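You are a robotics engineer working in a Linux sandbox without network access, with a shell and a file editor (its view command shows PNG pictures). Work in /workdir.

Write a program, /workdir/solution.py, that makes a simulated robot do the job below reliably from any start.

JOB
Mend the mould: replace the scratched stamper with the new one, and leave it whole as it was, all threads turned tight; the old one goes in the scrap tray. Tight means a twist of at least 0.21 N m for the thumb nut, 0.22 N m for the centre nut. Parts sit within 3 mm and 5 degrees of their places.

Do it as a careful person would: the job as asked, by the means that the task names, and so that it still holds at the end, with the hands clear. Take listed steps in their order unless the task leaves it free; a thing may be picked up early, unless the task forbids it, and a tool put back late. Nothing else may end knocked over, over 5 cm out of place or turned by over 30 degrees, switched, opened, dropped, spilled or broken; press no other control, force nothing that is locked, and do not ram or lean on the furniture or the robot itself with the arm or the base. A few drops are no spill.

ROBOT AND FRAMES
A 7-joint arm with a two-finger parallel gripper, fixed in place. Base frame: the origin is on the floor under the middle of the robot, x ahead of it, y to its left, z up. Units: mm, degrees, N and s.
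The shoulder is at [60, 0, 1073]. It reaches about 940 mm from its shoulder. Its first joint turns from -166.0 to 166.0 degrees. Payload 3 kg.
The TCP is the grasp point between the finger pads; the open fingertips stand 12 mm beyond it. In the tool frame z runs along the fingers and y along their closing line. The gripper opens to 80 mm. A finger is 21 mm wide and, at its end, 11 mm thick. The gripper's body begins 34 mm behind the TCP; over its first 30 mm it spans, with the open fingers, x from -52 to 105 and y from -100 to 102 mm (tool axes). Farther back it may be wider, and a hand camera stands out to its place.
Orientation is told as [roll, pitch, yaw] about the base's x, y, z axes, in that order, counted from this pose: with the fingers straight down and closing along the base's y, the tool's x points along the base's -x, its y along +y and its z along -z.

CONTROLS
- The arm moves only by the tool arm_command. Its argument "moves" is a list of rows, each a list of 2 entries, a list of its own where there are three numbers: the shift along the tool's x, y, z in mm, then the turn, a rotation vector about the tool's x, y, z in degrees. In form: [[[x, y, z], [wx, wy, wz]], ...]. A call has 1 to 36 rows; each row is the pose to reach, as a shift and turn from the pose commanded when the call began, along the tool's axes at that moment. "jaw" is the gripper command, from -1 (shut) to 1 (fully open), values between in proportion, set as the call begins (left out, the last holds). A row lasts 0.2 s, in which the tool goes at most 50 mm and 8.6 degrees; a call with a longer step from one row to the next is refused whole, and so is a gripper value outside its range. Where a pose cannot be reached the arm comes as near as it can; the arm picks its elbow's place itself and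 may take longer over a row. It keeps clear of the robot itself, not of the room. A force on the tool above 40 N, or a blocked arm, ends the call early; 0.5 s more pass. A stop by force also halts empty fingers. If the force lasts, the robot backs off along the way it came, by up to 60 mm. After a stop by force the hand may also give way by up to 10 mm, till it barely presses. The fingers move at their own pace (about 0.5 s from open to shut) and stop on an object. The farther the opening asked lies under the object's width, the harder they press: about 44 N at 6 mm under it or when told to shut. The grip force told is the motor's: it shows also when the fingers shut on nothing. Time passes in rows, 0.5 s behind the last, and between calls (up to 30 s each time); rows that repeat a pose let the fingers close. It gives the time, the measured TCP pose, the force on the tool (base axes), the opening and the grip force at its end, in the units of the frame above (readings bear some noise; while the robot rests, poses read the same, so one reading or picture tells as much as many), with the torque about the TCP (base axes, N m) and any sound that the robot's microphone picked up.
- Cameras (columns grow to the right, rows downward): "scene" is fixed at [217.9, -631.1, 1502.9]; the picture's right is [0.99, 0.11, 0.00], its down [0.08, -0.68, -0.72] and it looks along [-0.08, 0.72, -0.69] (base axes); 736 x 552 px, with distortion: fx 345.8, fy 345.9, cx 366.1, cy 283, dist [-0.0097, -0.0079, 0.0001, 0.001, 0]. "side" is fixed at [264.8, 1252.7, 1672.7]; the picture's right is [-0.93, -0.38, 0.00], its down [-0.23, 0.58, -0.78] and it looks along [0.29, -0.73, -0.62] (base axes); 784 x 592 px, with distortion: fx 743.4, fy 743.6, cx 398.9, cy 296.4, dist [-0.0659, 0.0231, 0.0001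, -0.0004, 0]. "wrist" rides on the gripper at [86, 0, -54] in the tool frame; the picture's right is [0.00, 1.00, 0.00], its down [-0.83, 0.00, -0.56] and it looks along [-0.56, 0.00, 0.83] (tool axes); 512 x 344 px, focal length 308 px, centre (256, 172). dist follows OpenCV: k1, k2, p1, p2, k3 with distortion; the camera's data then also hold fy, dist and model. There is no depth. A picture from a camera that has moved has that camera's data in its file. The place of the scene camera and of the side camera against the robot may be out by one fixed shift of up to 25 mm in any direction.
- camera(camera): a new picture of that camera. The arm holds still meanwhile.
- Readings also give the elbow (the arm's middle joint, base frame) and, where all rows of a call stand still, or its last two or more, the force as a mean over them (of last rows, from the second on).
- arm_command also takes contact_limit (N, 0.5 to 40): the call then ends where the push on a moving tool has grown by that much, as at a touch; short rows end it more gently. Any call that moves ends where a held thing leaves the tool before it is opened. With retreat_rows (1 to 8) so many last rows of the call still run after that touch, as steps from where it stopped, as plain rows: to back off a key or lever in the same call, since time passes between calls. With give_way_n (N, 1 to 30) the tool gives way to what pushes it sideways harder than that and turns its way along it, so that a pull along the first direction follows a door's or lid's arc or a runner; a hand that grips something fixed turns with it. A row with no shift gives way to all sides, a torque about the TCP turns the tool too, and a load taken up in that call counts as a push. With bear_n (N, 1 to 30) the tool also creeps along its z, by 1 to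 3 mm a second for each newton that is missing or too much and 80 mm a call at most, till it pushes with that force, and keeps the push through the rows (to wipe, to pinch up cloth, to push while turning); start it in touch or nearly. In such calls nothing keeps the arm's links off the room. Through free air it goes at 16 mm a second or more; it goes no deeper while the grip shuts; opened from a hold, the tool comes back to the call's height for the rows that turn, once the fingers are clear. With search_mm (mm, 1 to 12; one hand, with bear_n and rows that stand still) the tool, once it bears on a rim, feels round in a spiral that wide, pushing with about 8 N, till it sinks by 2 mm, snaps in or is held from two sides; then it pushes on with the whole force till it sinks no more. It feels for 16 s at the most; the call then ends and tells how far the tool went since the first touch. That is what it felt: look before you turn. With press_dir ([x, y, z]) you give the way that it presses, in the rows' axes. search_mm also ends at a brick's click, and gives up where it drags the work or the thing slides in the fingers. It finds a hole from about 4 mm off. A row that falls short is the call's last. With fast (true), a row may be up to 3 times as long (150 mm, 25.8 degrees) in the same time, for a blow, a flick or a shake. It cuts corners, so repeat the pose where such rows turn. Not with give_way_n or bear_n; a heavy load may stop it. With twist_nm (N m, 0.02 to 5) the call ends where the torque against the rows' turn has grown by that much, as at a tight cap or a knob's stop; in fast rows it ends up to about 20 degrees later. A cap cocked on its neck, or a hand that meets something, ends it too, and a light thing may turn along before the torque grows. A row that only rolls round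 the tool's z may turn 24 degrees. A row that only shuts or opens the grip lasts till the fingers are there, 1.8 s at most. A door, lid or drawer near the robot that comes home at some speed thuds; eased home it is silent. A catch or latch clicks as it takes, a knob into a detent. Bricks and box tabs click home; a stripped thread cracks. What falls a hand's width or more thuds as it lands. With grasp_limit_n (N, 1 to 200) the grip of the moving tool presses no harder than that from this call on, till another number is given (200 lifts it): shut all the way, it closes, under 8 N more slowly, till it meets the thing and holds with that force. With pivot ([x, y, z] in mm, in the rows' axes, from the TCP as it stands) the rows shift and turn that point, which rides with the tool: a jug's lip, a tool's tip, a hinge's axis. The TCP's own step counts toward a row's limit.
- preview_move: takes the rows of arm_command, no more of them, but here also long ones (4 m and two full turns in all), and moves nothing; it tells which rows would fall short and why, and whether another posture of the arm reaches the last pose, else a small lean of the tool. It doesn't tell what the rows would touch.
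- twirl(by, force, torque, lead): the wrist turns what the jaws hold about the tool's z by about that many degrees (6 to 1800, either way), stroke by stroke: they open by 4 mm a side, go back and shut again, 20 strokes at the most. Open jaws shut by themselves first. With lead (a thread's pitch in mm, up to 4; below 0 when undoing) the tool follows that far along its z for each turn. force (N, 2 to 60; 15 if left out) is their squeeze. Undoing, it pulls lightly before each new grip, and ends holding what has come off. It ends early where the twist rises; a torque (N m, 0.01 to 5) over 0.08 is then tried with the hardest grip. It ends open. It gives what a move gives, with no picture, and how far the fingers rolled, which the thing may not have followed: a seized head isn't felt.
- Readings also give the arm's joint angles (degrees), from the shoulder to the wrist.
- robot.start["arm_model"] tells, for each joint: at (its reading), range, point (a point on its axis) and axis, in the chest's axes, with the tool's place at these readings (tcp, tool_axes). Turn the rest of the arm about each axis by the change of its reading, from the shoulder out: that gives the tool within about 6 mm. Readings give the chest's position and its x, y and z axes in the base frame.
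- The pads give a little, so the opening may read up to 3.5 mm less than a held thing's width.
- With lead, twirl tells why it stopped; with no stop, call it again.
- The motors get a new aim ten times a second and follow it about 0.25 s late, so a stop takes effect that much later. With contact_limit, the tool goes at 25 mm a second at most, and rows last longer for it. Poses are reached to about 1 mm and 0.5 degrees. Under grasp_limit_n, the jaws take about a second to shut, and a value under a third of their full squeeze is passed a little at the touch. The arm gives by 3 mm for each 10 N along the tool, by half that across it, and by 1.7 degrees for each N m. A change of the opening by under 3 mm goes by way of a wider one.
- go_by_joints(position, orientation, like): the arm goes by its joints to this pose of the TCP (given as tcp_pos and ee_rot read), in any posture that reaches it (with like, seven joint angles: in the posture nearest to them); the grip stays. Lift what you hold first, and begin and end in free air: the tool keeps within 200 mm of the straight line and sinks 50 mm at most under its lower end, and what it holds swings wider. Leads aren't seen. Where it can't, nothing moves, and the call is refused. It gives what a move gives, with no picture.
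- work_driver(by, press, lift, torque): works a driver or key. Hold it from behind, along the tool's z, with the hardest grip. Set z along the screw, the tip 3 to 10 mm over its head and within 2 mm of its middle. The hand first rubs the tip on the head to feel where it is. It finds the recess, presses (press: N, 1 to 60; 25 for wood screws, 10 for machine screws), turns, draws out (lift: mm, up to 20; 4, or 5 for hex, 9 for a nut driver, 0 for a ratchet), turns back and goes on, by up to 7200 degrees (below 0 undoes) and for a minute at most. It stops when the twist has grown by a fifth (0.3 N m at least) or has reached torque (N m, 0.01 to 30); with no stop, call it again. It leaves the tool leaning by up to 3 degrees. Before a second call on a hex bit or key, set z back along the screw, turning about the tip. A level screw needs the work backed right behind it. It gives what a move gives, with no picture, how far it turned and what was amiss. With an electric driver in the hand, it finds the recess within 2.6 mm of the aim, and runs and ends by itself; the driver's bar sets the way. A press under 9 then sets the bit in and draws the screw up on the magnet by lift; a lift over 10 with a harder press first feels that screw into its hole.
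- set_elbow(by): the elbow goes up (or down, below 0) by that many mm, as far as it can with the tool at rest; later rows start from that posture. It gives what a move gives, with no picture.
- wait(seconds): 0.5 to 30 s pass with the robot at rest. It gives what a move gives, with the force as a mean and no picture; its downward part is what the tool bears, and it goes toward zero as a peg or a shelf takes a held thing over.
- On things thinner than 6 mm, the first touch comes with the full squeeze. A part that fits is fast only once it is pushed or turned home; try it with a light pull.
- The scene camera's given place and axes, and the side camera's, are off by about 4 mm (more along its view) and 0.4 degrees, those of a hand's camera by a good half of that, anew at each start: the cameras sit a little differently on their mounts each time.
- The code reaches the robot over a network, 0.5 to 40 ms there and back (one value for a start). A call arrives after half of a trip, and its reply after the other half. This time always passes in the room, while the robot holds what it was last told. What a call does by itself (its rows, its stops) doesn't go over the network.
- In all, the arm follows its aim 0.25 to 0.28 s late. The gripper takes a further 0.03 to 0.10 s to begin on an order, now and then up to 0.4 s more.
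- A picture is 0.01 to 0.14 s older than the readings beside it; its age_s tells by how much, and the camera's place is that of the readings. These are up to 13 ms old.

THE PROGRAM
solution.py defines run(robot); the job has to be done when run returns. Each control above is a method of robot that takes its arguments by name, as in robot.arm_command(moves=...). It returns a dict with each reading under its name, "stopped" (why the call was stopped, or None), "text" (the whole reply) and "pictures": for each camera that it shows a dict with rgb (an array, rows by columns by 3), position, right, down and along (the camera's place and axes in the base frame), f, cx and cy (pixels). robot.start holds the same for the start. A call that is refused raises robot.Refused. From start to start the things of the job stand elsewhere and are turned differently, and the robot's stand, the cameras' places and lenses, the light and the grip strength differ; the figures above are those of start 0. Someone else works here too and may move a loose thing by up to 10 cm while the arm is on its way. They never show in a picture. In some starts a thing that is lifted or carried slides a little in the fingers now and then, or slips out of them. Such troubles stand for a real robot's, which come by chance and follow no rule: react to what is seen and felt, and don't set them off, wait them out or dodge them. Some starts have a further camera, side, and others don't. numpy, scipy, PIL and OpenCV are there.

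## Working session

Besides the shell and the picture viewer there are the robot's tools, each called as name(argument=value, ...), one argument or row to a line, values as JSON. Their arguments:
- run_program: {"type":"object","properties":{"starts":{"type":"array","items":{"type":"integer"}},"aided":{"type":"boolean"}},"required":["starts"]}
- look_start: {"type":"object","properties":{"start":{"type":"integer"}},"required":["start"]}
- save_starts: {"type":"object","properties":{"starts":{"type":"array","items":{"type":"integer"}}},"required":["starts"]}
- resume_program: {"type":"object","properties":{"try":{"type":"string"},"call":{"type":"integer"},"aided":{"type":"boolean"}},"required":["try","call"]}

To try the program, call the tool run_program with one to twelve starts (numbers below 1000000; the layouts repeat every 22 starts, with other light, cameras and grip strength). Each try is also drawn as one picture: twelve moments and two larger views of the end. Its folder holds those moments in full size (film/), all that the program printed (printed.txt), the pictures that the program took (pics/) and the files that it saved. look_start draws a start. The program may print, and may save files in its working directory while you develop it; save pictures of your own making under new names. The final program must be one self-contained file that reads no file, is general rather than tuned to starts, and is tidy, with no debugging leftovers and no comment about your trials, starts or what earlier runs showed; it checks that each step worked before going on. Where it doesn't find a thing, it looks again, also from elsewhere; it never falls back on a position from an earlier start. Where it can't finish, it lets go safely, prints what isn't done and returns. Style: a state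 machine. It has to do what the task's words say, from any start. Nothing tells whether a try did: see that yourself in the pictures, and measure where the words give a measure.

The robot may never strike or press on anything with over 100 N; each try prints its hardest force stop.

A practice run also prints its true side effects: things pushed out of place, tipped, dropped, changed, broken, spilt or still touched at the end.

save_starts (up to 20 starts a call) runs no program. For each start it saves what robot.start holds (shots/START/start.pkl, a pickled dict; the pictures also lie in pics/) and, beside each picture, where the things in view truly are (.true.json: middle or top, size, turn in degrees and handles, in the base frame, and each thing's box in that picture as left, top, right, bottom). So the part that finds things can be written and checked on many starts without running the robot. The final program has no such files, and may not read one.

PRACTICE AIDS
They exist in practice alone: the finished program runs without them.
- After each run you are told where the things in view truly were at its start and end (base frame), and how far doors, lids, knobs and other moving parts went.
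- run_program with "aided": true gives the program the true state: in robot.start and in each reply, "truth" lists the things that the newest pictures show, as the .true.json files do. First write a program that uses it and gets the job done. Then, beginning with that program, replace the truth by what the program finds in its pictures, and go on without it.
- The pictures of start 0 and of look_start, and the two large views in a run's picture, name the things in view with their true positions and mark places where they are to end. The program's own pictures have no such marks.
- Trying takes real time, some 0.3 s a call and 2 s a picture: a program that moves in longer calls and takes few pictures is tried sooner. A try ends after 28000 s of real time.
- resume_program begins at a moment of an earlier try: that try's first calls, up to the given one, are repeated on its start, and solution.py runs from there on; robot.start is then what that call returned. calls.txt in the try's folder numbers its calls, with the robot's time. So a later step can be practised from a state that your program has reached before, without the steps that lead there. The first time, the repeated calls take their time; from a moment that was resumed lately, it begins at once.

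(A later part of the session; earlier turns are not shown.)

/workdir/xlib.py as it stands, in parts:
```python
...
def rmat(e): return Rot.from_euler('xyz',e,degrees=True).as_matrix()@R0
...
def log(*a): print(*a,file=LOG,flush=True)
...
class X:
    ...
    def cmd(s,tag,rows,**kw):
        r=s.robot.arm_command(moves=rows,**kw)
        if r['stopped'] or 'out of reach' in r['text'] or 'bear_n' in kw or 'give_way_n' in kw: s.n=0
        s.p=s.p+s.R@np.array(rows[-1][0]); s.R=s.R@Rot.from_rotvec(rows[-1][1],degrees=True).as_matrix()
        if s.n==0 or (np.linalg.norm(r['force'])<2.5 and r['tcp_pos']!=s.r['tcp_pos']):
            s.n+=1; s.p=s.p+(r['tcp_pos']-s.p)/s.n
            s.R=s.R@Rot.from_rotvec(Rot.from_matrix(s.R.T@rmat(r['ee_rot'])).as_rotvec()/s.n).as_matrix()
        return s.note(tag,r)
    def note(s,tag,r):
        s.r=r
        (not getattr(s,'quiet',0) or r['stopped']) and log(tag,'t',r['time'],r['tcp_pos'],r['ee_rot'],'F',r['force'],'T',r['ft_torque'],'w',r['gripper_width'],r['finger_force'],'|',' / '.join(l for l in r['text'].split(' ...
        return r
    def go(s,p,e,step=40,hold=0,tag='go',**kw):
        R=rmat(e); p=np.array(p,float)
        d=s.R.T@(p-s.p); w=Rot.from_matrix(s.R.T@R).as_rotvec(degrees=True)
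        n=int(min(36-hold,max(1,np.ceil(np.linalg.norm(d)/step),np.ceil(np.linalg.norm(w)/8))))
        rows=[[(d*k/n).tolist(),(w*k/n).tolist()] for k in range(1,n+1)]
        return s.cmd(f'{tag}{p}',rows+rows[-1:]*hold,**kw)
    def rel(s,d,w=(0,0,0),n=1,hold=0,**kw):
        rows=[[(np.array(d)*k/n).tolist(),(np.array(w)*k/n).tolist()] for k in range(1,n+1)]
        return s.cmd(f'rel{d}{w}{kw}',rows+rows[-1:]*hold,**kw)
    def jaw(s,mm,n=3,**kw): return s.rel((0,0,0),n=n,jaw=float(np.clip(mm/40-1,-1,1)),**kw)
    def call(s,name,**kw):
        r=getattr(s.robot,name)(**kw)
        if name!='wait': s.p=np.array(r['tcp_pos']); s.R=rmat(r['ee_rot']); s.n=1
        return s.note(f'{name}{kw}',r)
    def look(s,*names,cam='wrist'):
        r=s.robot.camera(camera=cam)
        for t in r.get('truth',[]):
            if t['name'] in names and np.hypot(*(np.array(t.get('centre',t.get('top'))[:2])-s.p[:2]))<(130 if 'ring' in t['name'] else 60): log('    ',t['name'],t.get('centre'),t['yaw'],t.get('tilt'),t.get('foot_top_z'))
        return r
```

View /tmp/a.png

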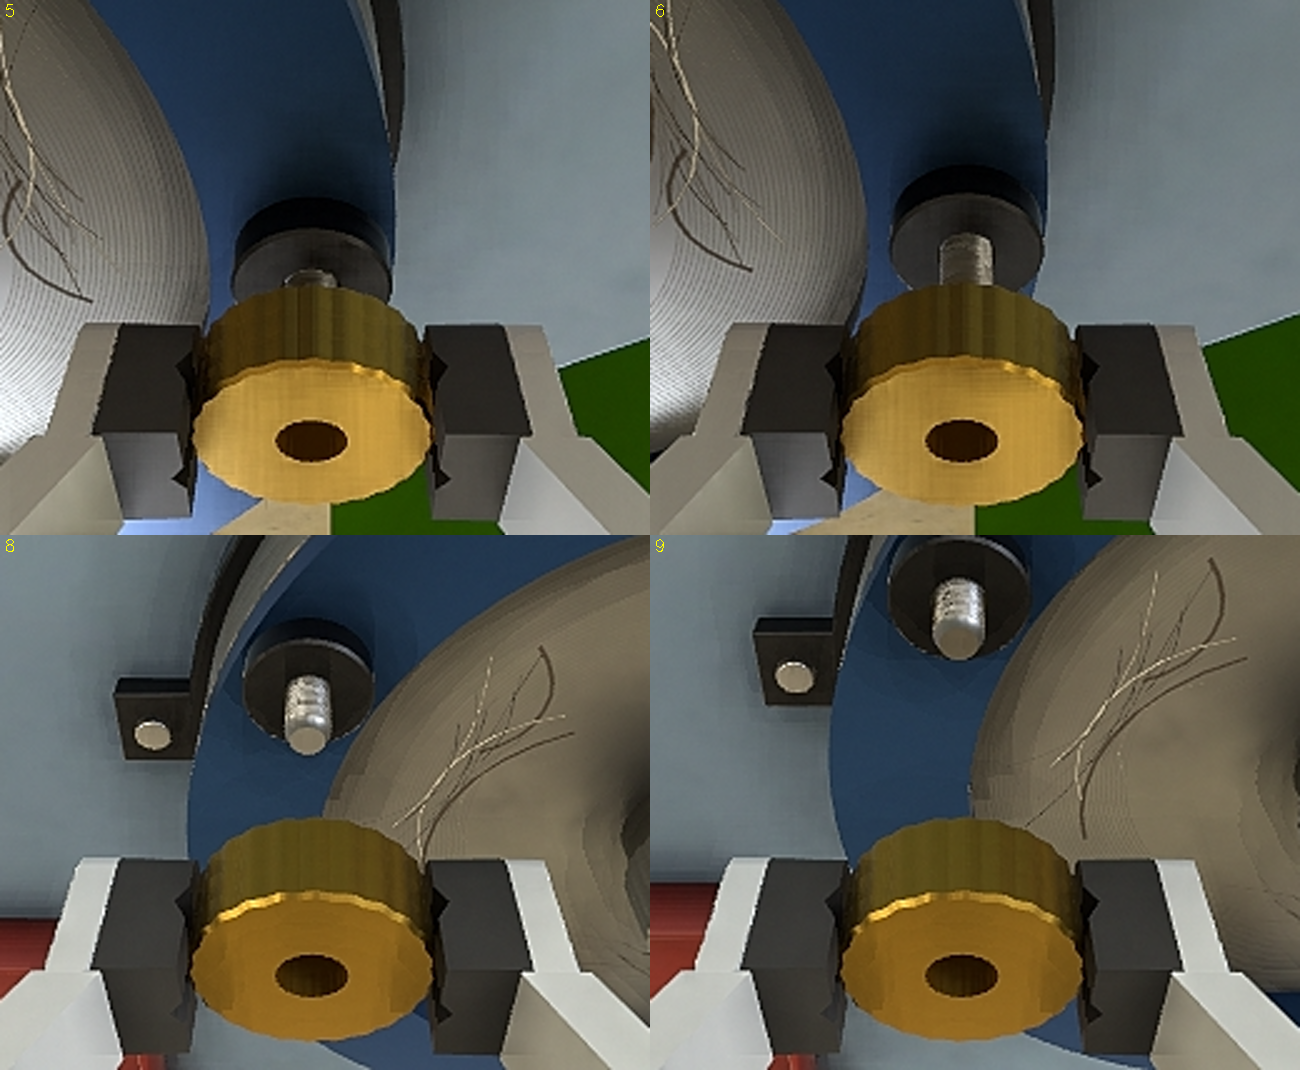

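```bash
cd /workdir; python3 - <<'E'
s=open('xlib.py').read()
s=s.replace("""        if r['stopped'] or 'out of reach' in r['text'] or 'bear_n' in kw or 'give_way_n' in kw: s.n=0
""","""        if r['stopped'] and "lies on the row's line" in r['text']:
            import re
            k=min(int(re.search(r'in row (\\d+)',r['text']).group(1)),len(rows))
            d=np.array(rows[-1][0]); w=np.array(rows[-1][1])
            t=(s.R.T@(r['tcp_pos']-s.p))@d/(d@d) if d@d>9 else Rot.from_matrix(s.R.T@rmat(r['ee_rot'])).as_rotvec(degrees=True)@w/(w@w+1e-9)
            if abs(w[2])>170 and t<0: t+=360/abs(w[2])
            rows=[[d*t,w*t]]
        elif r['stopped'] or 'out of reach' in r['text'] or 'bear_n' in kw or 'give_way_n' in kw: s.n=0
""")
s=s.replace(""".replace('mean force:','m'))""",""".replace('mean force:','m').replace("the force on the tool changed by as much as was asked; the commanded pose now lies on the row's line, as far along as the tool got",'CONTACT'))""")
open('xlib.py','w').write(s)
E
cat > e.py <<'E'
def run(robot):
    x=X(robot); x.quiet=1
    P=np.array([566,310]); 
    for yaw in (-20,0,-20,-40): x.go([*P,835],[0,0,yaw])
    for o in ([0,0],[0,1],[0,2],[0,3],[1.5,0]):
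        x.quiet=1
        x.go([*(P+o),830],[0,0,0]); x.quiet=0
        x.rel((0,0,14),n=14,contact_limit=5); x.look('thumb nut'); x.quiet=1; x.go([*(P+o),830],[0,0,0])
    x.go([*(P+[0,1]),830],[0,0,150]); x.quiet=0
    x.rel((0,0,14),n=14,contact_limit=5); x.look('thumb nut')
    z=x.p[2]
    for i in range(14):
        x.quiet=0
        r=x.rel((0,0,1.25*240/360),(0,0,240),n=12,twist_nm=0.12,**(dict(bear_n=5) if i<2 else {})); x.look('thumb nut')
        if r['stopped']: break
        x.quiet=1;z=x.p[2]
        x.jaw(42,n=1); x.rel((0,0,0),(0,0,-240),n=10); x.go([*P,z],[0,0,150]); x.jaw(0,n=1,grasp_limit_n=20)
    x.quiet=0
    x.jaw(0,n=2,grasp_limit_n=200)
    for i in range(10): x.rel((0,0,0),(0,0,3),n=1,hold=2)
    x.look('thumb nut')
    x.jaw(42,n=1)
E
cat xlib.py e.py > solution.py
```

```text
(no output)
```

resume_program(
  try="008_start0",
  call=77,
  aided=true,
)

```text
start 0: the program ran to its end; ended at 239 s after 96 calls; force stops 0; side effects: none; picture: runs/009_start0/film.png
truly, at the start (base frame, mm): stamper middle [544.0, 71.0, 746.0], turned -151.0 degrees; clamp ring middle [618.0, 400.0, 786.0], turned -90.0 degrees; thick washer middle [722.0, 400.0, 795.0], turned -90.0 degrees; thick washer middle [566.0, 490.0, 795.0], turned -90.0 degrees; thick washer middle [566.0, 310.0, 795.0], turned -90.0 degrees; thumb nut middle [722.0, 400.0, 807.0], turned -90.0 degrees; thumb nut middle [566.0, 490.0, 807.0], turned -90.0 degrees; thumb nut middle [566.0, 310.0, 807.0], turned -90.0 degrees; centre nut middle [618.0, 400.0, 801.0], turned -90.0 degrees; scratched stamper middle [618.0, 400.0, 786.0], turned -90.0 degrees; scrap tray top [820.0, 135.0, 744.0], turned -90.0 degrees
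truly, at the end (base frame, mm): stamper middle [544.0, 71.0, 746.0], turned -151.0 degrees; clamp ring middle [618.0, 400.0, 786.0], turned -90.0 degrees; thick washer middle [722.0, 400.0, 795.0], turned -90.0 degrees; thick washer middle [566.0, 490.0, 795.0], turned -90.0 degrees; thick washer middle [566.0, 310.0, 795.0], turned -90.0 degrees; thumb nut middle [722.0, 400.0, 807.0], turned -90.0 degrees; thumb nut middle [566.0, 490.0, 807.0], turned -90.0 degrees; thumb nut middle [566.0, 310.0, 807.0], turned -61.0 degrees; centre nut middle [618.0, 400.0, 801.0], turned -90.0 degrees; scratched stamper middle [618.0, 400.0, 786.0], turned -90.0 degrees; scrap tray top [820.0, 135.0, 744.0], turned -90.0 degrees; scrap tray middle [820.0, 135.0, 751.0], turned -90.0 degrees
```

```bash
cd /workdir; cut -c1-330 $(ls -d runs/* | tail -1)/log.txt
```

```text
rel(0, 0, 14)(0, 0, 0){'contact_limit': 5} t 121.6 [565.6, 310.0, 825.4] [-0.2, -0.1, 0.0] F [-0.4, -0.6, -0.5] T [0.0, -0.01, 0.05] w 29.0 17.6 | stopped in row 8: CONTACT
     thumb nut [567.0, 310.0, 817.0] -135.0 0 [809.0, 825.0]
rel(0, 0, 14)(0, 0, 0){'contact_limit': 5} t 125.1 [566.1, 311.6, 825.2] [-0.2, -0.1, 0.0] F [-0.1, -0.5, 0.6] T [-0.02, -0.01, 0.04] w 29.0 17.5 | stopped in row 8: CONTACT
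     thumb nut [566.0, 311.0, 818.0] -135.0 0 [810.0, 826.0]
rel(0, 0, 14)(0, 0, 0){'contact_limit': 5} t 128.5 [566.5, 311.5, 826.8] [-0.1, -0.1, 0.0] F [0.2, -0.2, -0.8] T [0.02, -0.02, -0.02] w 29.0 17.3 | stopped in row 7: CONTACT
     thumb nut [567.0, 312.0, 819.0] -135.0 0 [811.0, 827.0]
rel(0, 0, 14)(0, 0, 0){'contact_limit': 5} t 131.9 [567.8, 313.4, 825.6] [-0.1, -0.1, 0.0] F [0.4, -0.5, -0.4] T [-0.04, 0.03, 0.04] w 29.0 17.4 | stopped in row 7: CONTACT
     thumb nut [567.0, 313.0, 819.0] -135.0 0 [811.0, 827.0]
rel(0, 0, 14)(0, 0, 0){'contact_limit': 5} t 135.2 [567.4, 310.0, 825.8] [0.3, 0.1, 0.0] F [-0.5, -0.2, -1.0] T [-0.03, 0.0, 0.01] w 29.0 17.7 | stopped in row 7: CONTACT
     thumb nut [568.0, 310.0, 819.0] -135.0 0 [810.0, 827.0]
rel(0, 0, 14)(0, 0, 0){'contact_limit': 5} t 142.5 [566.8, 309.4, 826.5] [-0.3, -0.1, 149.8] F [1.0, -2.3, 0.0] T [-0.08, -0.03, 0.0] w 29.0 17.3 | stopped in row 8: CONTACT
     thumb nut [566.0, 310.0, 818.0] 15.0 0 [809.0, 826.0]
rel(0, 0, 0.8333333333333334)(0, 0, 240){'twist_nm': 0.12, 'bear_n': 5} t 145.9 [566.7, 310.3, 821.6] [0.0, -0.1, -90.0] F [-1.3, -4.1, 4.0] T [-0.06, 0.03, -0.04] w 28.5 17.2 | 
     thumb nut [566.0, 310.0, 814.0] 135.0 0 [806.0, 822.0]
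rel(0, 0, 0.8333333333333334)(0, 0, 240){'twist_nm': 0.12, 'bear_n': 5} t 155.3 [565.9, 309.4, 819.6] [-0.2, 0.1, -90.4] F [-3.8, -5.3, 6.7] T [-0.06, 0.04, -0.02] w 28.8 17.6 | 
     thumb nut [566.0, 310.0, 813.0] -105.0 0 [805.0, 821.0]
rel(0, 0, 0.8333333333333334)(0, 0, 240){'twist_nm': 0.12} t 165.0 [567.1, 308.6, 817.5] [0.2, 0.1, -90.7] F [2.6, -4.8, -0.3] T [0.0, 0.02, 0.0] w 28.9 18.2 | 
     thumb nut [566.0, 310.0, 812.0] 14.0 0 [804.0, 820.0]
rel(0, 0, 0.8333333333333334)(0, 0, 240){'twist_nm': 0.12} t 173.6 [566.6, 309.0, 817.8] [-0.1, -0.2, -90.6] F [-1.3, -3.9, 0.1] T [0.02, -0.04, -0.01] w 28.8 17.7 | 
     thumb nut [566.0, 310.0, 811.0] 134.0 0 [803.0, 819.0]
rel(0, 0, 0.8333333333333334)(0, 0, 240){'twist_nm': 0.12} t 182.7 [566.2, 308.7, 816.0] [0.1, -0.2, -90.3] F [-0.9, -5.7, -0.6] T [-0.02, -0.01, -0.04] w 28.6 16.9 | 
     thumb nut [566.0, 310.0, 810.0] -106.0 0 [802.0, 818.0]
rel(0, 0, 0.8333333333333334)(0, 0, 240){'twist_nm': 0.12} t 191.8 [566.0, 308.4, 815.9] [0.0, -0.2, -90.3] F [0.5, -1.7, 0.1] T [-0.01, -0.02, -0.03] w 28.9 17.7 | 
     thumb nut [566.0, 310.0, 810.0] 15.0 0 [802.0, 818.0]
rel(0, 0, 0.8333333333333334)(0, 0, 240){'twist_nm': 0.12} t 200.5 [565.8, 310.1, 815.5] [0.1, 0.0, -90.2] F [-1.0, -2.7, -0.2] T [-0.01, 0.03, 0.02] w 28.6 17.5 | 
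     thumb nut [566.0, 310.0, 809.0] 135.0 0 [801.0, 817.0]
rel(0, 0, 0.8333333333333334)(0, 0, 240){'twist_nm': 0.12} t 209.2 [566.0, 309.2, 813.5] [0.0, -0.1, -90.7] F [-0.1, -4.4, 0.4] T [-0.04, -0.01, 0.03] w 28.9 17.2 | 
     thumb nut [566.0, 310.0, 808.0] -106.0 0 [800.0, 816.0]
rel(0, 0, 0.8333333333333334)(0, 0, 240){'twist_nm': 0.12} t 218.0 [565.9, 309.0, 812.8] [0.2, -0.1, -90.6] F [-1.0, -2.7, 2.3] T [0.0, -0.01, 0.01] w 28.5 17.9 | 
     thumb nut [566.0, 310.0, 807.0] 14.0 0 [799.0, 815.0]
rel(0, 0, 0.8333333333333334)(0, 0, 240){'twist_nm': 0.12} t 225.0 [566.4, 310.7, 813.1] [0.1, -0.2, 102.2] F [1.7, -1.5, -0.1] T [-0.05, 0.05, 0.06] w 28.9 17.3 | stopped in row 4: the torque grew by the amount asked; the commanded pose is now the measured one
     thumb nut [566.0, 310.0, 807.0] -33.0 0 [799.0, 815.0]
rel(0, 0, 0)(0, 0, 0){'jaw': -1.0, 'grasp_limit_n': 200} t 225.9 [566.4, 310.7, 813.1] [0.1, -0.2, 102.2] F [-0.4, -0.8, 0.0] T [0.14, -0.04, -0.04] w 28.4 42.8 | m [-0.02, -0.16, 0.12]
rel(0, 0, 0)(0, 0, 3){} t 227.1 [566.4, 310.7, 813.1] [-0.1, -0.1, 99.6] F [1.4, 0.8, -0.6] T [-0.16, 0.12, 0.04] w 28.4 43.0 | m [0.29, 0.06, 0.49]
rel(0, 0, 0)(0, 0, 3){} t 228.2 [567.6, 310.3, 812.7] [0.0, 0.0, 96.6] F [-1.5, -1.9, 1.4] T [0.03, -0.08, 0.14] w 28.4 43.0 | m [-0.03, 0.56, 0.39]
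rel(0, 0, 0)(0, 0, 3){} t 229.3 [567.6, 310.3, 812.7] [0.0, -0.1, 93.4] F [-1.5, -2.5, 0.2] T [0.06, -0.17, 0.18] w 28.4 42.9 | m [0.41, -0.35, 0.6]
rel(0, 0, 0)(0, 0, 3){} t 230.4 [567.6, 310.3, 812.7] [0.0, -0.1, 90.5] F [-0.8, -1.5, 2.1] T [-0.03, 0.06, 0.18] w 28.4 43.0 | m [0.17, 0.09, 0.71]
rel(0, 0, 0)(0, 0, 3){} t 231.5 [567.6, 310.3, 812.7] [0.0, -0.1, 87.4] F [0.2, -0.2, -0.1] T [-0.09, 0.25, 0.16] w 28.4 42.5 | m [0.23, 0.13, 0.32]
rel(0, 0, 0)(0, 0, 3){} t 232.7 [567.7, 310.3, 812.6] [0.0, 0.0, 84.7] F [2.0, 0.7, 0.8] T [0.0, 0.29, 0.05] w 28.4 43.2 | m [0.36, -0.02, 0.69]
rel(0, 0, 0)(0, 0, 3){} t 233.8 [567.7, 310.3, 812.6] [0.0, 0.0, 81.4] F [1.4, 0.4, -0.5] T [-0.05, 0.24, 0.13] w 28.4 43.0 | m [0.6, 0.02, 0.43]
rel(0, 0, 0)(0, 0, 3){} t 234.9 [567.8, 310.3, 812.6] [-0.1, -0.1, 78.5] F [1.3, -1.1, 1.0] T [0.06, 0.25, 0.14] w 28.4 43.0 | m [0.24, 0.28, 0.51]
rel(0, 0, 0)(0, 0, 3){} t 236.0 [567.8, 310.3, 812.6] [0.0, -0.1, 75.7] F [-0.3, 0.2, 0.6] T [-0.03, -0.16, 0.42] w 28.4 43.2 | m [0.29, 0.14, 0.39]
rel(0, 0, 0)(0, 0, 3){} t 237.2 [567.8, 310.3, 812.6] [0.1, -0.1, 72.8] F [4.4, 1.5, 0.0] T [-0.14, -0.05, 0.21] w 28.4 42.9 | m [3.56, 0.11, -0.21]
     thumb nut [566.0, 310.0, 807.0] -61.0 0 [799.0, 815.0]
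rel(0, 0, 0)(0, 0, 0){'jaw': 0.050000000000000044} t 238.5 [567.8, 310.3, 812.5] [0.1, -0.2, 72.8] F [0.3, -0.4, -0.9] T [0.02, -0.01, 0.01] w 41.6 0.1 | m [-0.22, -0.07, 0.25]
```

```bash
cd /workdir; tail -2 runs/009_start0/calls.txt; cat > e.py <<'E'
def run(robot):
    x=X(robot); x.quiet=1
    P=np.array([566,310])
    x.go([*P,812.5],[0,0,150]); x.jaw(0,n=2,grasp_limit_n=30)
    x.rel((0,0,0),(0,0,-75),n=5)
    x.jaw(42,n=1);x.go([*P,812.5],[0,0,150]); x.jaw(0,n=2,grasp_limit_n=200)
    for i in range(36):
        r=x.rel((0,0,1.25*8/360),(0,0,8),n=1,hold=1)
        T=np.array([robot.wait(seconds=0.5)['ft_torque'] for k in range(4)]+[r['ft_torque']])
        t=[t for t in robot.camera(camera='wrist')['truth'] if t['name']=='thumb nut' and t['centre'][1]<320][0] if i%3==0 else {'yaw':0}
        log(i,r['ee_rot'][2],t['yaw'],T[:,2],T[:,2].mean().round(3),T.std(0),r['text'].split('\n')[-1][:60] if 'sound' in r['text'] or r['stopped'] else '')
E
cat xlib.py e.py > solution.py
```

```text
172 237.2 s camera
173 238.5 s arm_command
```

resume_program(
  try="009_start0",
  call=173,
  aided=true,
)

```text
start 0: the program ran to its end; ended at 430 s after 198 calls; force stops 0; side effects: die nut2 is still touched; picture: runs/010_start0/film.png
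truly, at the start (base frame, mm): stamper middle [544.0, 71.0, 746.0], turned -151.0 degrees; clamp ring middle [618.0, 400.0, 786.0], turned -90.0 degrees; thick washer middle [722.0, 400.0, 795.0], turned -90.0 degrees; thick washer middle [566.0, 490.0, 795.0], turned -90.0 degrees; thick washer middle [566.0, 310.0, 795.0], turned -90.0 degrees; thumb nut middle [722.0, 400.0, 807.0], turned -90.0 degrees; thumb nut middle [566.0, 490.0, 807.0], turned -90.0 degrees; thumb nut middle [566.0, 310.0, 807.0], turned -90.0 degrees; centre nut middle [618.0, 400.0, 801.0], turned -90.0 degrees; scratched stamper middle [618.0, 400.0, 786.0], turned -90.0 degrees; scrap tray top [820.0, 135.0, 744.0], turned -90.0 degrees
truly, at the end (base frame, mm): stamper middle [544.0, 71.0, 746.0], turned -151.0 degrees; clamp ring middle [618.0, 400.0, 786.0], turned -90.0 degrees; thick washer middle [722.0, 400.0, 795.0], turned -90.0 degrees; thick washer middle [566.0, 490.0, 795.0], turned -90.0 degrees; thick washer middle [566.0, 310.0, 795.0], turned -90.0 degrees; thumb nut middle [722.0, 400.0, 807.0], turned -90.0 degrees; thumb nut middle [566.0, 490.0, 807.0], turned -90.0 degrees; thumb nut middle [566.0, 310.0, 807.0], turned -83.0 degrees; centre nut middle [618.0, 400.0, 801.0], turned -90.0 degrees; scratched stamper middle [618.0, 400.0, 786.0], turned -90.0 degrees; scrap tray top [820.0, 135.0, 744.0], turned -90.0 degrees; scrap tray middle [820.0, 135.0, 751.0], turned -90.0 degrees
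```

```bash
cd /workdir; cut -c1-330 $(ls -d runs/* | tail -1)/log.txt
```

```text
0 142.1 -8.0 [-0.02  0.04  0.02  0.02  0.  ] 0.012 [0.07 0.04 0.02] 
1 134.0 0 [-0.04  0.01 -0.01  0.   -0.02] -0.012 [0.03 0.01 0.02] 
2 126.1 0 [ 0.   -0.01 -0.02  0.01  0.02] 0.0 [0.06 0.06 0.01] 
3 118.2 -32.0 [ 0.02 -0.03  0.06  0.    0.12] 0.034 [0.07 0.05 0.05] 
4 110.1 0 [-0.01  0.1   0.07  0.07  0.04] 0.054 [0.09 0.08 0.04] 
5 102.2 0 [0.06 0.04 0.07 0.04 0.08] 0.058 [0.12 0.11 0.02] 
6 94.3 -56.0 [0.16 0.15 0.13 0.12 0.14] 0.14 [0.04 0.12 0.01] 
7 86.3 0 [ 0.06  0.07  0.14 -0.01  0.18] 0.088 [0.08 0.19 0.07] 
8 78.4 0 [ 0.07  0.07  0.05 -0.07  0.19] 0.062 [0.03 0.16 0.08] 
9 70.6 -65.0 [ 0.16  0.19 -0.01  0.01  0.14] 0.098 [0.1  0.1  0.08] 
10 62.9 0 [0.31 0.03 0.3  0.   0.41] 0.21 [0.11 0.09 0.16] 
11 54.8 0 [0.22 0.16 0.14 0.04 0.28] 0.168 [0.19 0.16 0.08] 
12 46.7 -79.0 [0.12 0.19 0.32 0.04 0.33] 0.2 [0.21 0.13 0.11] 
13 38.4 0 [ 0.02 -0.06  0.18 -0.19  0.29] 0.048 [0.16 0.1  0.17] 
14 29.8 0 [-0.21 -0.21 -0.01 -0.04  0.  ] -0.094 [0.1  0.06 0.1 ] 
15 23.1 -80.0 [0.09 0.45 0.34 0.02 0.43] 0.266 [0.27 0.08 0.18] 
16 14.6 0 [ 0.35  0.23  0.08 -0.05  0.38] 0.198 [0.21 0.04 0.16] 
17 6.2 0 [ 0.07 -0.05 -0.22 -0.15  0.18] -0.034 [0.23 0.04 0.14] 
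18 -2.0 -80.0 [-0.11 -0.21 -0.07 -0.05  0.04] -0.08 [0.19 0.05 0.08] 
19 -9.2 0 [0.25 0.29 0.28 0.22 0.55] 0.318 [0.29 0.15 0.12] 
20 -17.4 0 [0.25 0.1  0.08 0.13 0.25] 0.162 [0.29 0.12 0.07] 
21 -25.6 -81.0 [ 0.16 -0.13 -0.06  0.09  0.12] 0.036 [0.23 0.08 0.11] 
22 -33.9 0 [ 0.04 -0.16 -0.2   0.02 -0.06] -0.072 [0.24 0.14 0.1 ] 
23 -41.0 0 [0.41 0.31 0.25 0.19 0.6 ] 0.352 [0.15 0.19 0.14] 
24 -49.7 -82.0 [0.14 0.16 0.09 0.02 0.31] 0.144 [0.19 0.26 0.1 ] 
25 -57.8 0 [ 0.11 -0.02 -0.08 -0.15  0.08] -0.012 [0.15 0.2  0.1 ] 
26 -65.5 0 [ 0.1   0.08  0.04 -0.11  0.12] 0.046 [0.13 0.23 0.08] 
27 -73.0 -82.0 [0.32 0.25 0.11 0.27 0.5 ] 0.29 [0.05 0.22 0.13] 
28 -81.5 0 [0.15 0.07 0.1  0.09 0.26] 0.134 [0.07 0.2  0.07] 
29 -89.8 0 [ 0.01 -0.06 -0.04 -0.15  0.11] -0.026 [0.07 0.19 0.09] 
30 -97.3 -82.0 [0.3  0.18 0.24 0.13 0.29] 0.228 [0.04 0.14 0.06] 
31 -104.8 0 [0.18 0.25 0.17 0.26 0.35] 0.242 [0.1  0.29 0.06] 
32 -113.5 0 [ 0.03 -0.07  0.04  0.09  0.19] 0.056 [0.04 0.15 0.08] 
33 -121.6 -83.0 [-0.18 -0.15 -0.1  -0.15  0.05] -0.106 [0.12 0.25 0.08] 
34 -129.5 0 [0.23 0.16 0.12 0.14 0.15] 0.16 [0.12 0.14 0.04] 
35 -130.0 0 [0.34 0.32 0.24 0.24 0.25] 0.278 [0.06 0.06 0.04] 
```

```bash
cd /workdir; cat > e.py <<'E'
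def run(robot):
    x=X(robot); x.quiet=1
    P=np.array([566,310])
    x.go([*P,812.5],[0,0,150]); x.jaw(0,n=2,grasp_limit_n=30)
    x.rel((0,0,0),(0,0,-75),n=5)
    x.jaw(42,n=1,grasp_limit_n=200)
    for T in (0.12,0.21,0.3,0.4,0.6):
        x.quiet=1; x.go([*P,812.5],[0,0,90]); x.quiet=0
        x.call('twirl',by=180,force=20,torque=T,lead=1.25); x.look('thumb nut')
    x.quiet=1; x.go([*P,812.5],[0,0,0]); x.jaw(0,n=3); x.quiet=0
    for i in range(8):
        x.rel((0,0,0),(0,0,-2),n=1); 
    x.look('thumb nut')
E
cat xlib.py e.py > solution.py
```

```text
(no output)
```

resume_program(
  try="009_start0",
  call=173,
  aided=true,
)

```text
start 0: the program ran to its end; ended at 328 s after 30 calls; force stops 0; side effects: die nut2 is still touched; picture: runs/011_start0/film.png
truly, at the start (base frame, mm): stamper middle [544.0, 71.0, 746.0], turned -151.0 degrees; clamp ring middle [618.0, 400.0, 786.0], turned -90.0 degrees; thick washer middle [722.0, 400.0, 795.0], turned -90.0 degrees; thick washer middle [566.0, 490.0, 795.0], turned -90.0 degrees; thick washer middle [566.0, 310.0, 795.0], turned -90.0 degrees; thumb nut middle [722.0, 400.0, 807.0], turned -90.0 degrees; thumb nut middle [566.0, 490.0, 807.0], turned -90.0 degrees; thumb nut middle [566.0, 310.0, 807.0], turned -90.0 degrees; centre nut middle [618.0, 400.0, 801.0], turned -90.0 degrees; scratched stamper middle [618.0, 400.0, 786.0], turned -90.0 degrees; scrap tray top [820.0, 135.0, 744.0], turned -90.0 degrees
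truly, at the end (base frame, mm): stamper middle [544.0, 71.0, 746.0], turned -151.0 degrees; clamp ring middle [618.0, 400.0, 786.0], turned -90.0 degrees; thick washer middle [722.0, 400.0, 795.0], turned -90.0 degrees; thick washer middle [566.0, 490.0, 795.0], turned -90.0 degrees; thick washer middle [566.0, 310.0, 795.0], turned -90.0 degrees; thumb nut middle [722.0, 400.0, 807.0], turned -90.0 degrees; thumb nut middle [566.0, 490.0, 807.0], turned -90.0 degrees; thumb nut middle [566.0, 310.0, 807.0], turned -61.0 degrees; centre nut middle [618.0, 400.0, 801.0], turned -90.0 degrees; scratched stamper middle [618.0, 400.0, 786.0], turned -90.0 degrees; scrap tray top [820.0, 135.0, 744.0], turned -90.0 degrees; scrap tray middle [820.0, 135.0, 751.0], turned -90.0 degrees
```

```bash
cd /workdir; cut -c1-400 $(ls -d runs/* | tail -1)/log.txt
```

```text
twirl{'by': 180, 'force': 20, 'torque': 0.12, 'lead': 1.25} t 264.7 [567.4, 309.8, 811.4] [0.1, -0.1, 76.9] F [0.0, 0.4, -0.4] T [0.05, -0.01, -0.05] w 45.8 0.0 | m [0.03, -0.04, -0.1] / fingers rolled: 31.0 / strokes: 2 / stopped: the twist at the wrist rose to the torque asked for
     thumb nut [566.0, 310.0, 807.0] -43.0 0 [799.0, 815.0]
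twirl{'by': 180, 'force': 20, 'torque': 0.21, 'lead': 1.25} t 278.2 [567.3, 310.3, 811.4] [0.0, -0.1, 76.8] F [-0.1, 0.7, 0.5] T [0.02, -0.01, -0.01] w 45.1 0.0 | m [-0.09, 0.06, 0.02] / fingers rolled: 2.0 / strokes: 2 / stopped: the twist at the wrist rose to the torque asked for
     thumb nut [566.0, 310.0, 807.0] -59.0 0 [799.0, 815.0]
twirl{'by': 180, 'force': 20, 'torque': 0.3, 'lead': 1.25} t 292.6 [566.8, 310.7, 815.1] [0.1, -0.1, 69.1] F [-0.1, 0.2, -0.6] T [-0.04, 0.02, -0.03] w 45.6 0.1 | m [-0.02, 0.0, -0.03] / fingers rolled: 17.0 / strokes: 2 / stopped: the twist at the wrist rose to the torque asked for
     thumb nut [566.0, 310.0, 807.0] -64.0 0 [799.0, 815.0]
twirl{'by': 180, 'force': 20, 'torque': 0.4, 'lead': 1.25} t 303.6 [566.7, 308.5, 813.3] [-0.2, 0.0, -89.8] F [0.3, 0.5, -0.2] T [-0.04, 0.03, -0.02] w 45.7 0.1 | m [-0.2, 0.14, 0.06] / fingers rolled: 180.0 / strokes: 2
     thumb nut [566.0, 310.0, 807.0] -73.0 0 [799.0, 815.0]
twirl{'by': 180, 'force': 20, 'torque': 0.6, 'lead': 1.25} t 317.3 [567.4, 309.6, 813.9] [0.4, -0.1, -90.3] F [0.3, 1.3, -0.4] T [0.02, 0.01, 0.01] w 44.7 0.0 | m [-0.5, -0.49, 0.01] / fingers rolled: 180.0 / strokes: 2
     thumb nut [566.0, 310.0, 807.0] -75.0 0 [799.0, 815.0]
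rel(0, 0, 0)(0, 0, -2){} t 323.1 [564.8, 309.3, 813.0] [0.0, 0.2, 1.6] F [-0.7, 0.5, 0.0] T [-0.29, -0.06, -0.18] w 28.3 43.7 | 
rel(0, 0, 0)(0, 0, -2){} t 323.8 [564.8, 309.3, 813.0] [0.1, 0.2, 3.4] F [-0.8, -1.2, -1.2] T [-0.14, -0.1, -0.4] w 28.3 44.1 | 
rel(0, 0, 0)(0, 0, -2){} t 324.5 [564.8, 309.3, 813.0] [0.0, 0.2, 5.7] F [-1.0, 0.1, -0.8] T [0.21, 0.09, -0.39] w 28.3 43.4 | 
rel(0, 0, 0)(0, 0, -2){} t 325.3 [564.8, 309.3, 813.0] [-0.1, 0.3, 7.4] F [-0.5, 0.1, -0.3] T [0.01, 0.01, -0.38] w 28.3 44.1 | 
rel(0, 0, 0)(0, 0, -2){} t 326.0 [564.8, 309.3, 813.0] [0.1, 0.2, 9.6] F [1.1, -0.4, 0.8] T [0.25, 0.11, -0.15] w 28.3 43.9 | 
rel(0, 0, 0)(0, 0, -2){} t 326.7 [564.8, 309.3, 813.0] [0.0, 0.1, 11.8] F [-1.0, 0.6, -0.6] T [-0.18, -0.15, -0.27] w 28.3 43.8 | 
rel(0, 0, 0)(0, 0, -2){} t 327.4 [564.8, 309.3, 813.1] [0.0, 0.1, 13.9] F [-0.1, 0.7, -0.3] T [-0.22, -0.15, -0.19] w 28.3 44.2 | 
rel(0, 0, 0)(0, 0, -2){} t 328.1 [564.8, 309.3, 813.1] [0.0, 0.2, 15.8] F [-0.2, 0.4, -0.5] T [-0.03, -0.02, -0.23] w 28.3 43.8 | 
     thumb nut [566.0, 310.0, 807.0] -61.0 0 [799.0, 815.0]
```

```bash
cd /workdir; cat > e.py <<'E'
def run(robot):
    x=X(robot); x.quiet=1
    def yaw(P):
        return [t for t in robot.camera(camera='wrist')['truth'] if t['name']=='thumb nut' and abs(t['centre'][1]-P[1])<20][0]['yaw']
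    P=np.array([566,310])
    for G in (25,200):
        x.go([*P,811],[0,0,60]); x.jaw(0,n=2,grasp_limit_n=30)
        x.rel((0,0,0),(0,0,-75),n=5); y=yaw(P)
        for T in (0.1,0.15,0.2,0.25,0.3,0.35,0.45):
            x.jaw(42,n=1);x.go([*P,811],[0,0,90]); x.jaw(0,n=3,grasp_limit_n=G)
            x.quiet=1;r=robot.arm_command(moves=[[[0,0,0],[0,0,2.5*k]] for k in range(1,37)],twist_nm=T)
            x.p=np.array(r['tcp_pos']);x.R=rmat(r['ee_rot']);x.n=1
            y2=yaw(P); log(G,T,'hand',round(90-r['ee_rot'][2]),'nut',y,y2,r['ft_torque'],r['gripper_width'],r['finger_force'],bool(r['stopped'])); y=y2
        x.jaw(42,n=1)
    P=np.array([566,490])
    x.go([566,310,850],[0,0,0]);x.go([*P,850],[0,0,0]); x.go([*P,811],[0,0,0],step=15); y=yaw(P)
    for T in (0.1,0.15,0.2,0.25,0.3,0.35,0.45,0.6):
            x.jaw(42,n=1);x.go([*P,811],[0,0,0]); x.jaw(0,n=3,grasp_limit_n=200)
            r=robot.arm_command(moves=[[[0,0,0],[0,0,-0.5*k]] for k in range(1,21)],twist_nm=T)
            x.p=np.array(r['tcp_pos']);x.R=rmat(r['ee_rot']);x.n=1
            y2=yaw(P); log('undo',T,'hand',r['ee_rot'][2],'nut',y,y2,r['ft_torque'],r['gripper_width'],r['finger_force'],bool(r['stopped'])); y=y2
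E
cat xlib.py e.py > solution.py
```

```text
(no output)
```

resume_program(
  try="009_start0",
  call=173,
  aided=true,
)

```text
start 0: the program ran to its end; ended at 414 s after 124 calls; force stops 0; side effects: die nut1 is still touched; picture: runs/012_start0/film.png
truly, at the start (base frame, mm): stamper middle [544.0, 71.0, 746.0], turned -151.0 degrees; clamp ring middle [618.0, 400.0, 786.0], turned -90.0 degrees; thick washer middle [722.0, 400.0, 795.0], turned -90.0 degrees; thick washer middle [566.0, 490.0, 795.0], turned -90.0 degrees; thick washer middle [566.0, 310.0, 795.0], turned -90.0 degrees; thumb nut middle [722.0, 400.0, 807.0], turned -90.0 degrees; thumb nut middle [566.0, 490.0, 807.0], turned -90.0 degrees; thumb nut middle [566.0, 310.0, 807.0], turned -90.0 degrees; centre nut middle [618.0, 400.0, 801.0], turned -90.0 degrees; scratched stamper middle [618.0, 400.0, 786.0], turned -90.0 degrees; scrap tray top [820.0, 135.0, 744.0], turned -90.0 degrees
truly, at the end (base frame, mm): stamper middle [544.0, 71.0, 746.0], turned -151.0 degrees; clamp ring middle [618.0, 400.0, 786.0], turned -90.0 degrees; thick washer middle [722.0, 400.0, 795.0], turned -90.0 degrees; thick washer middle [566.0, 490.0, 795.0], turned -90.0 degrees; thick washer middle [566.0, 310.0, 795.0], turned -90.0 degrees; thumb nut middle [722.0, 400.0, 807.0], turned -90.0 degrees; thumb nut middle [566.0, 490.0, 807.0], turned -19.0 degrees; thumb nut middle [566.0, 310.0, 807.0], turned -77.0 degrees; centre nut middle [618.0, 400.0, 801.0], turned -90.0 degrees; scratched stamper middle [618.0, 400.0, 786.0], turned -90.0 degrees; scrap tray top [820.0, 135.0, 744.0], turned -90.0 degrees; leaflet middle [957.0, 559.0, 873.0], turned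 -86.0 degrees; scrap tray middle [820.0, 135.0, 751.0], turned -90.0 degrees
```

```bash
cd /workdir; cut -c1-400 $(ls -d runs/* | tail -1)/log.txt
```

```text
25 0.1 hand 38 nut 0.0 -38.0 [0.0, -0.06, -0.03] 29.7 21.1 True
25 0.15 hand 13 nut -38.0 -52.0 [-0.01, -0.02, -0.11] 29.1 21.5 True
25 0.2 hand 6 nut -52.0 -52.0 [0.07, -0.07, -0.04] 28.7 24.7 True
25 0.25 hand 11 nut -52.0 -56.0 [-0.05, 0.18, -0.07] 28.8 24.3 True
25 0.3 hand 17 nut -56.0 -62.0 [-0.03, -0.12, -0.16] 28.5 23.8 True
25 0.35 hand 25 nut -62.0 -69.0 [0.03, 0.01, -0.21] 28.8 23.7 True
25 0.45 hand 89 nut -69.0 -72.0 [0.05, 0.01, 0.27] 28.6 23.0 False
200 0.1 hand 40 nut 0.0 -40.0 [0.06, -0.05, -0.05] 29.2 44.1 True
200 0.15 hand 10 nut -40.0 -52.0 [-0.03, 0.09, 0.07] 28.6 43.5 True
200 0.2 hand 8 nut -52.0 -54.0 [-0.11, 0.22, -0.12] 28.7 43.9 True
200 0.25 hand 15 nut -54.0 -61.0 [0.04, -0.19, 0.0] 28.6 44.0 True
200 0.3 hand 2 nut -61.0 -63.0 [0.05, 0.08, -0.01] 29.1 43.9 True
200 0.35 hand 4 nut -63.0 -68.0 [-0.03, 0.02, -0.29] 29.1 44.3 True
200 0.45 hand 33 nut -68.0 -77.0 [-0.13, -0.15, -0.16] 28.2 44.3 True
undo 0.1 hand 1.3 nut -90.0 -89.0 [-0.13, 0.07, 0.06] 29.3 44.1 True
undo 0.15 hand 9.6 nut -89.0 -80.0 [0.13, -0.07, -0.03] 29.3 44.0 False
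undo 0.2 hand 9.9 nut -80.0 -69.0 [-0.03, 0.04, -0.03] 28.9 44.0 False
undo 0.25 hand 10.1 nut -69.0 -59.0 [0.06, 0.0, 0.04] 28.9 44.5 False
undo 0.3 hand 10.0 nut -59.0 -49.0 [-0.07, -0.01, 0.0] 29.1 44.0 False
undo 0.35 hand 9.9 nut -49.0 -39.0 [0.0, -0.04, 0.01] 28.8 43.5 False
undo 0.45 hand 10.3 nut -39.0 -29.0 [-0.07, 0.04, 0.0] 28.9 44.1 False
undo 0.6 hand 9.6 nut -29.0 -19.0 [-0.12, 0.09, -0.04] 29.1 43.9 False
```

```bash
cd /workdir; cat > ortho.py <<'E'
import cv2,numpy as np,pickle,json,glob
def proj(pic,P):
    q=(P-pic['position'])@np.array([pic['right'],pic['down'],pic['along']]).T
    x,y=q[...,0]/q[...,2],q[...,1]/q[...,2]
    if 'dist' in pic:
        k1,k2,p1,p2,k3=pic['dist'][:5]; r2=x*x+y*y; s=1+k1*r2+k2*r2*r2+k3*r2**3
        x,y=x*s+2*p1*x*y+p2*(r2+2*x*x),y*s+p1*(r2+2*y*y)+2*p2*x*y
    return (x*pic['f']+pic['cx']-.5).astype(np.float32),(y*pic.get('fy',pic['f'])+pic['cy']-.5).astype(np.float32)
def truth(s):
    th={}
    for f in glob.glob(f'shots/{s}/pics/*.true.json'):
        for t in json.load(open(f))['things']: th[t['name']]=t
    return th
if __name__=='__main__':
  ims=[]
  for s in range(22):
    st=pickle.load(open(f'shots/{s}/start.pkl','rb')); th=truth(s)
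    c=np.array(th['centre nut']['centre']); a=np.radians(th['centre nut']['yaw']+90)
    V,U=np.meshgrid(np.arange(600,-900,-4.),np.arange(500,-350,-4.))
    P=np.stack([c[0]+U*np.cos(a)-V*np.sin(a),c[1]+U*np.sin(a)+V*np.cos(a),U*0+740],-1)
    pic=st['pictures']['scene']; im=cv2.remap(pic['rgb'][...,::-1],*proj(pic,P),cv2.INTER_LINEAR)
    for k in range(0,375,25): im[::3,k]=(0,255,255) if k==150 else im[::3,k]//2
    for k in range(0,212,25): im[k,::3]=(0,255,255) if k==125 else im[k,::3]//2
    cv2.putText(im,str(s),(4,16),0,0.55,(0,255,255),1); ims.append(im)
  ims+=[ims[0]*0]*3
  cv2.imwrite('/tmp/a.png',np.vstack([np.hstack(ims[r:r+5]) for r in range(0,25,5)]))
E
python3 ortho.py; python3 -c "
import pickle
for s in range(22):
    p=pickle.load(open(f'/workdir/shots/{s}/start.pkl','rb'))['pictures']
    print({(v.get('model'),len(v.get('dist',[]))) for v in p.values()},end=' ')"
```

```text
{('radial', 5), (None, 0)} {('radial', 5), (None, 0)} {('radial', 5), (None, 0)} {('radial', 5), (None, 0)} {('radial', 5), (None, 0)} {('radial', 5), (None, 0)} {('radial', 5), (None, 0)} {('radial', 5), (None, 0)} {('radial', 5), (None, 0)} {('radial', 5), (None, 0)} {('radial', 5), (None, 0)} {('radial', 5), (None, 0)} {('radial', 5), (None, 0)} {('radial', 5), (None, 0)} {('radial', 5), (None, 0)} {('radial', 5), (None, 0)} {('radial', 5), (None, 0)} {('radial', 5), (None, 0)} {('radial', 5), (None, 0)} {('radial', 5), (None, 0)} {('radial', 5), (None, 0)} {('radial', 5), (None, 0)} 
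```

View /tmp/a.png

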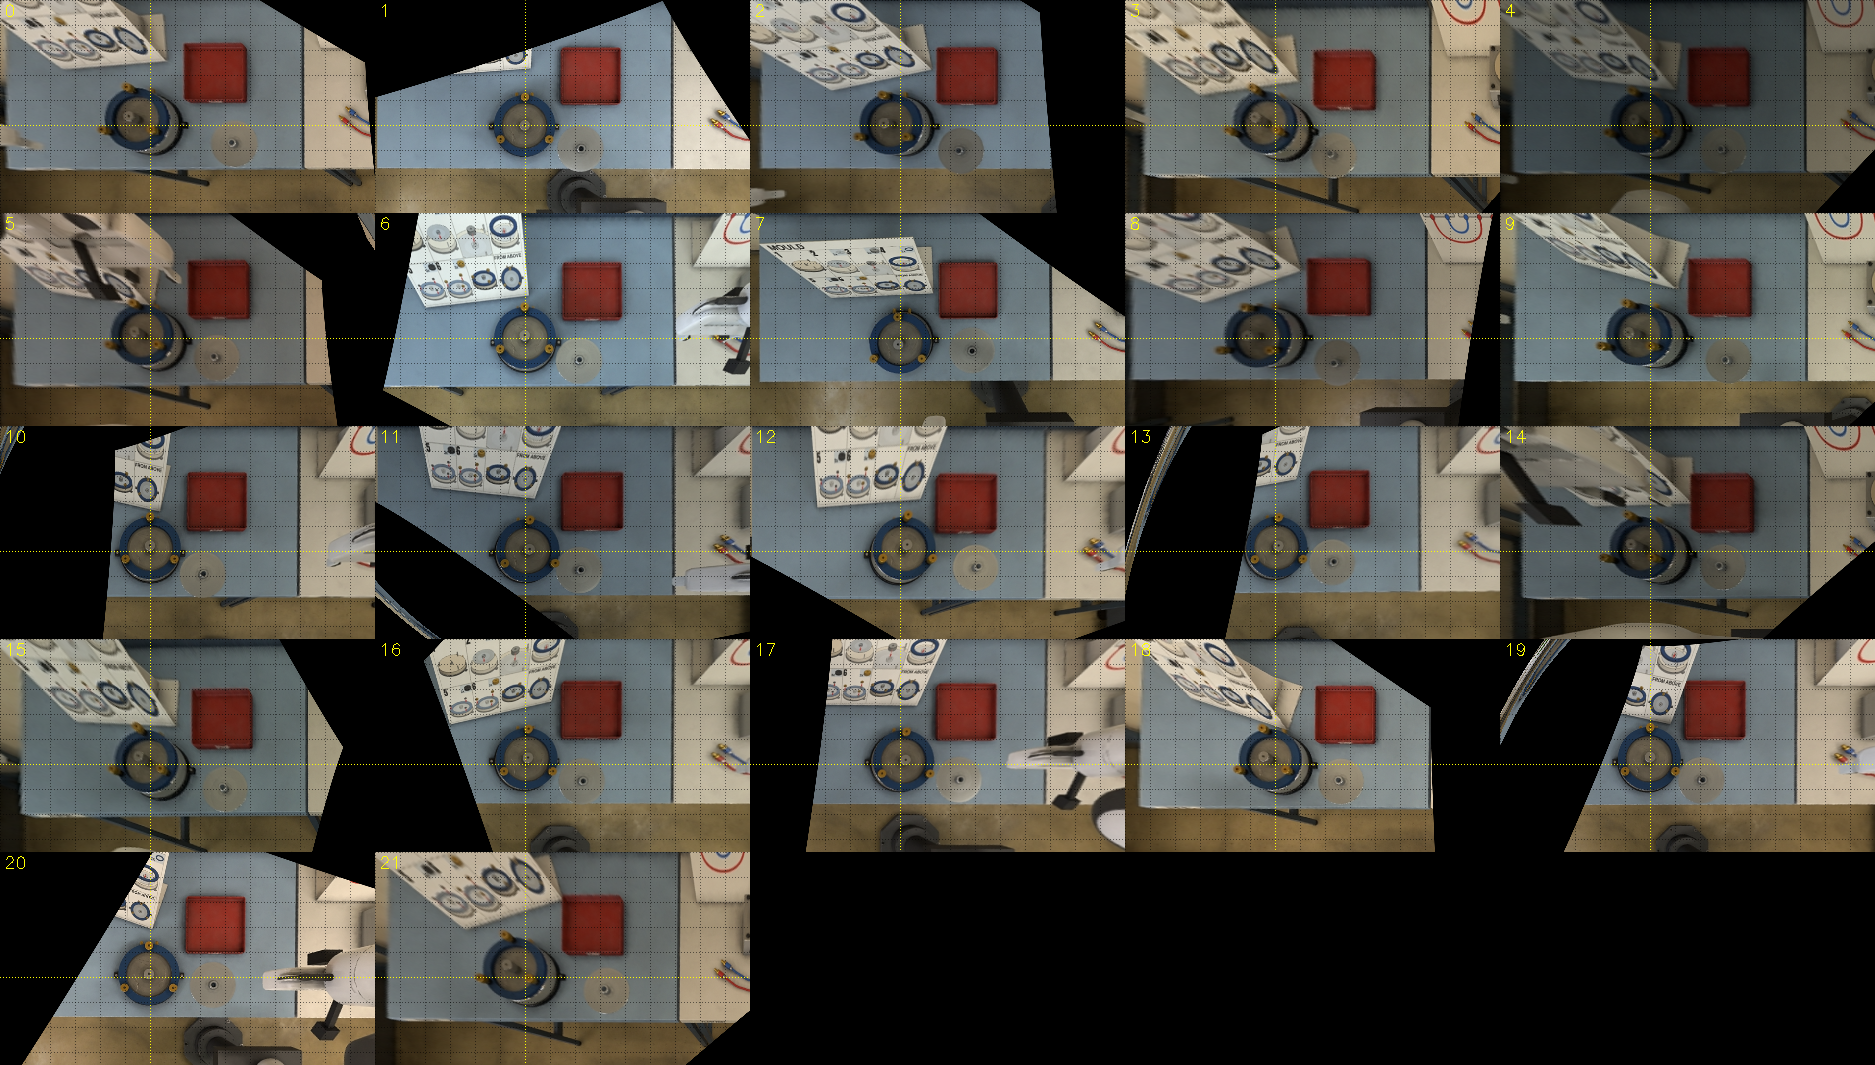

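```bash
cd /workdir; cat >> xlib.py <<'E'
    def snap(s,tag,*names):
        r=s.look(*names); s.shots=getattr(s,'shots',[])
        s.shots.append(dict(tag=tag,p=s.p.copy(),R=s.R.copy(),pic=r['pictures']['wrist'],truth=r.get('truth'),read={k:v for k,v in s.r.items() if k not in('truth','pictures')}))
        pickle.dump(s.shots,open('shots.pkl','wb')); return r
    def yaw(s): return np.degrees(np.arctan2(-s.R[1,0],-s.R[0,0]))
    def spin(s,deg,dz=0,wait=0,**kw):
        n=int(np.ceil(abs(deg)/23))
        rows=[[[0,0,0],[0,0,0]]]*wait+[[[0,0,dz*k/n],[0,0,deg*k/n]] for k in range(1,n+1)]
        return s.cmd(f'spin{deg}{kw}',rows,**kw)
    def down(s,d,lim=4):
        q=s.quiet; s.quiet=0; r=s.rel((0,0,d),n=int(abs(d)),contact_limit=lim); s.quiet=q; return r
    def unscrew(s,P,z,dia,name):
        y0=np.degrees(np.arctan2(P[1],P[0]-60))-90
        s.go([*P,850],[0,0,y0+90],jaw=(dia+14)/40-1); s.snap('over '+name); s.spin(90); s.go([*P,z],[0,0,y0],step=15,hold=1)
        for i in range(14):
            s.rel((0,0,0),n=5,jaw=-1,grasp_limit_n=200 if i==0 else 20)
            s.spin(-270,-1.25*.75); z+=1.25*.75
            if i>=7:
                s.down(-7)
                if not s.r['stopped']: break
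            s.spin(270,wait=3,jaw=(dia+12)/40-1); s.go([*P,z],[0,0,y0])
        log('strokes',i+1); s.rel((0,0,-15),n=3,contact_limit=8); s.spin(180); s.snap('held '+name,name)
    def park(s,P,z,yaw,dia,name,h=850):
        s.go([*s.p[:2],h],[0,0,s.yaw()]); s.go([*P,h],[0,0,yaw]); s.go([*P,z+4],[0,0,yaw],step=25); s.snap('low '+name,name); s.down(10)
        s.jaw(dia+16,n=3); s.go([*P,z+45],[0,0,yaw]); s.snap('parked '+name,name); s.go([*P,h],[0,0,yaw])
E
cat > e.py <<'E'
def run(robot):
    x=X(robot); x.quiet=1
    S=[(566,310),(566,490),(722,400)]
    for k,P in enumerate(S):
        x.unscrew(P,812,30,'thumb nut'); x.park((500+60*k,-140),753,0,30,'thumb nut')
        x.go([*P,850],[0,0,0],jaw=0); x.snap('over washer'); x.go([*P,804.5],[0,0,0],step=15,hold=1)
        x.quiet=0; x.rel((0,0,0),n=6,jaw=-1,grasp_limit_n=20); x.quiet=1; x.snap('grip washer'); x.rel((0,0,-25),n=6,contact_limit=8); x.snap('held washer','thick washer')
        x.park((500+60*k,-75),753.5,0,24,'thick washer')
    x.go([618,400,880],[0,0,0],jaw=1); x.snap('ring bare')
E
cat xlib.py e.py > solution.py
```

```text
(no output)
```

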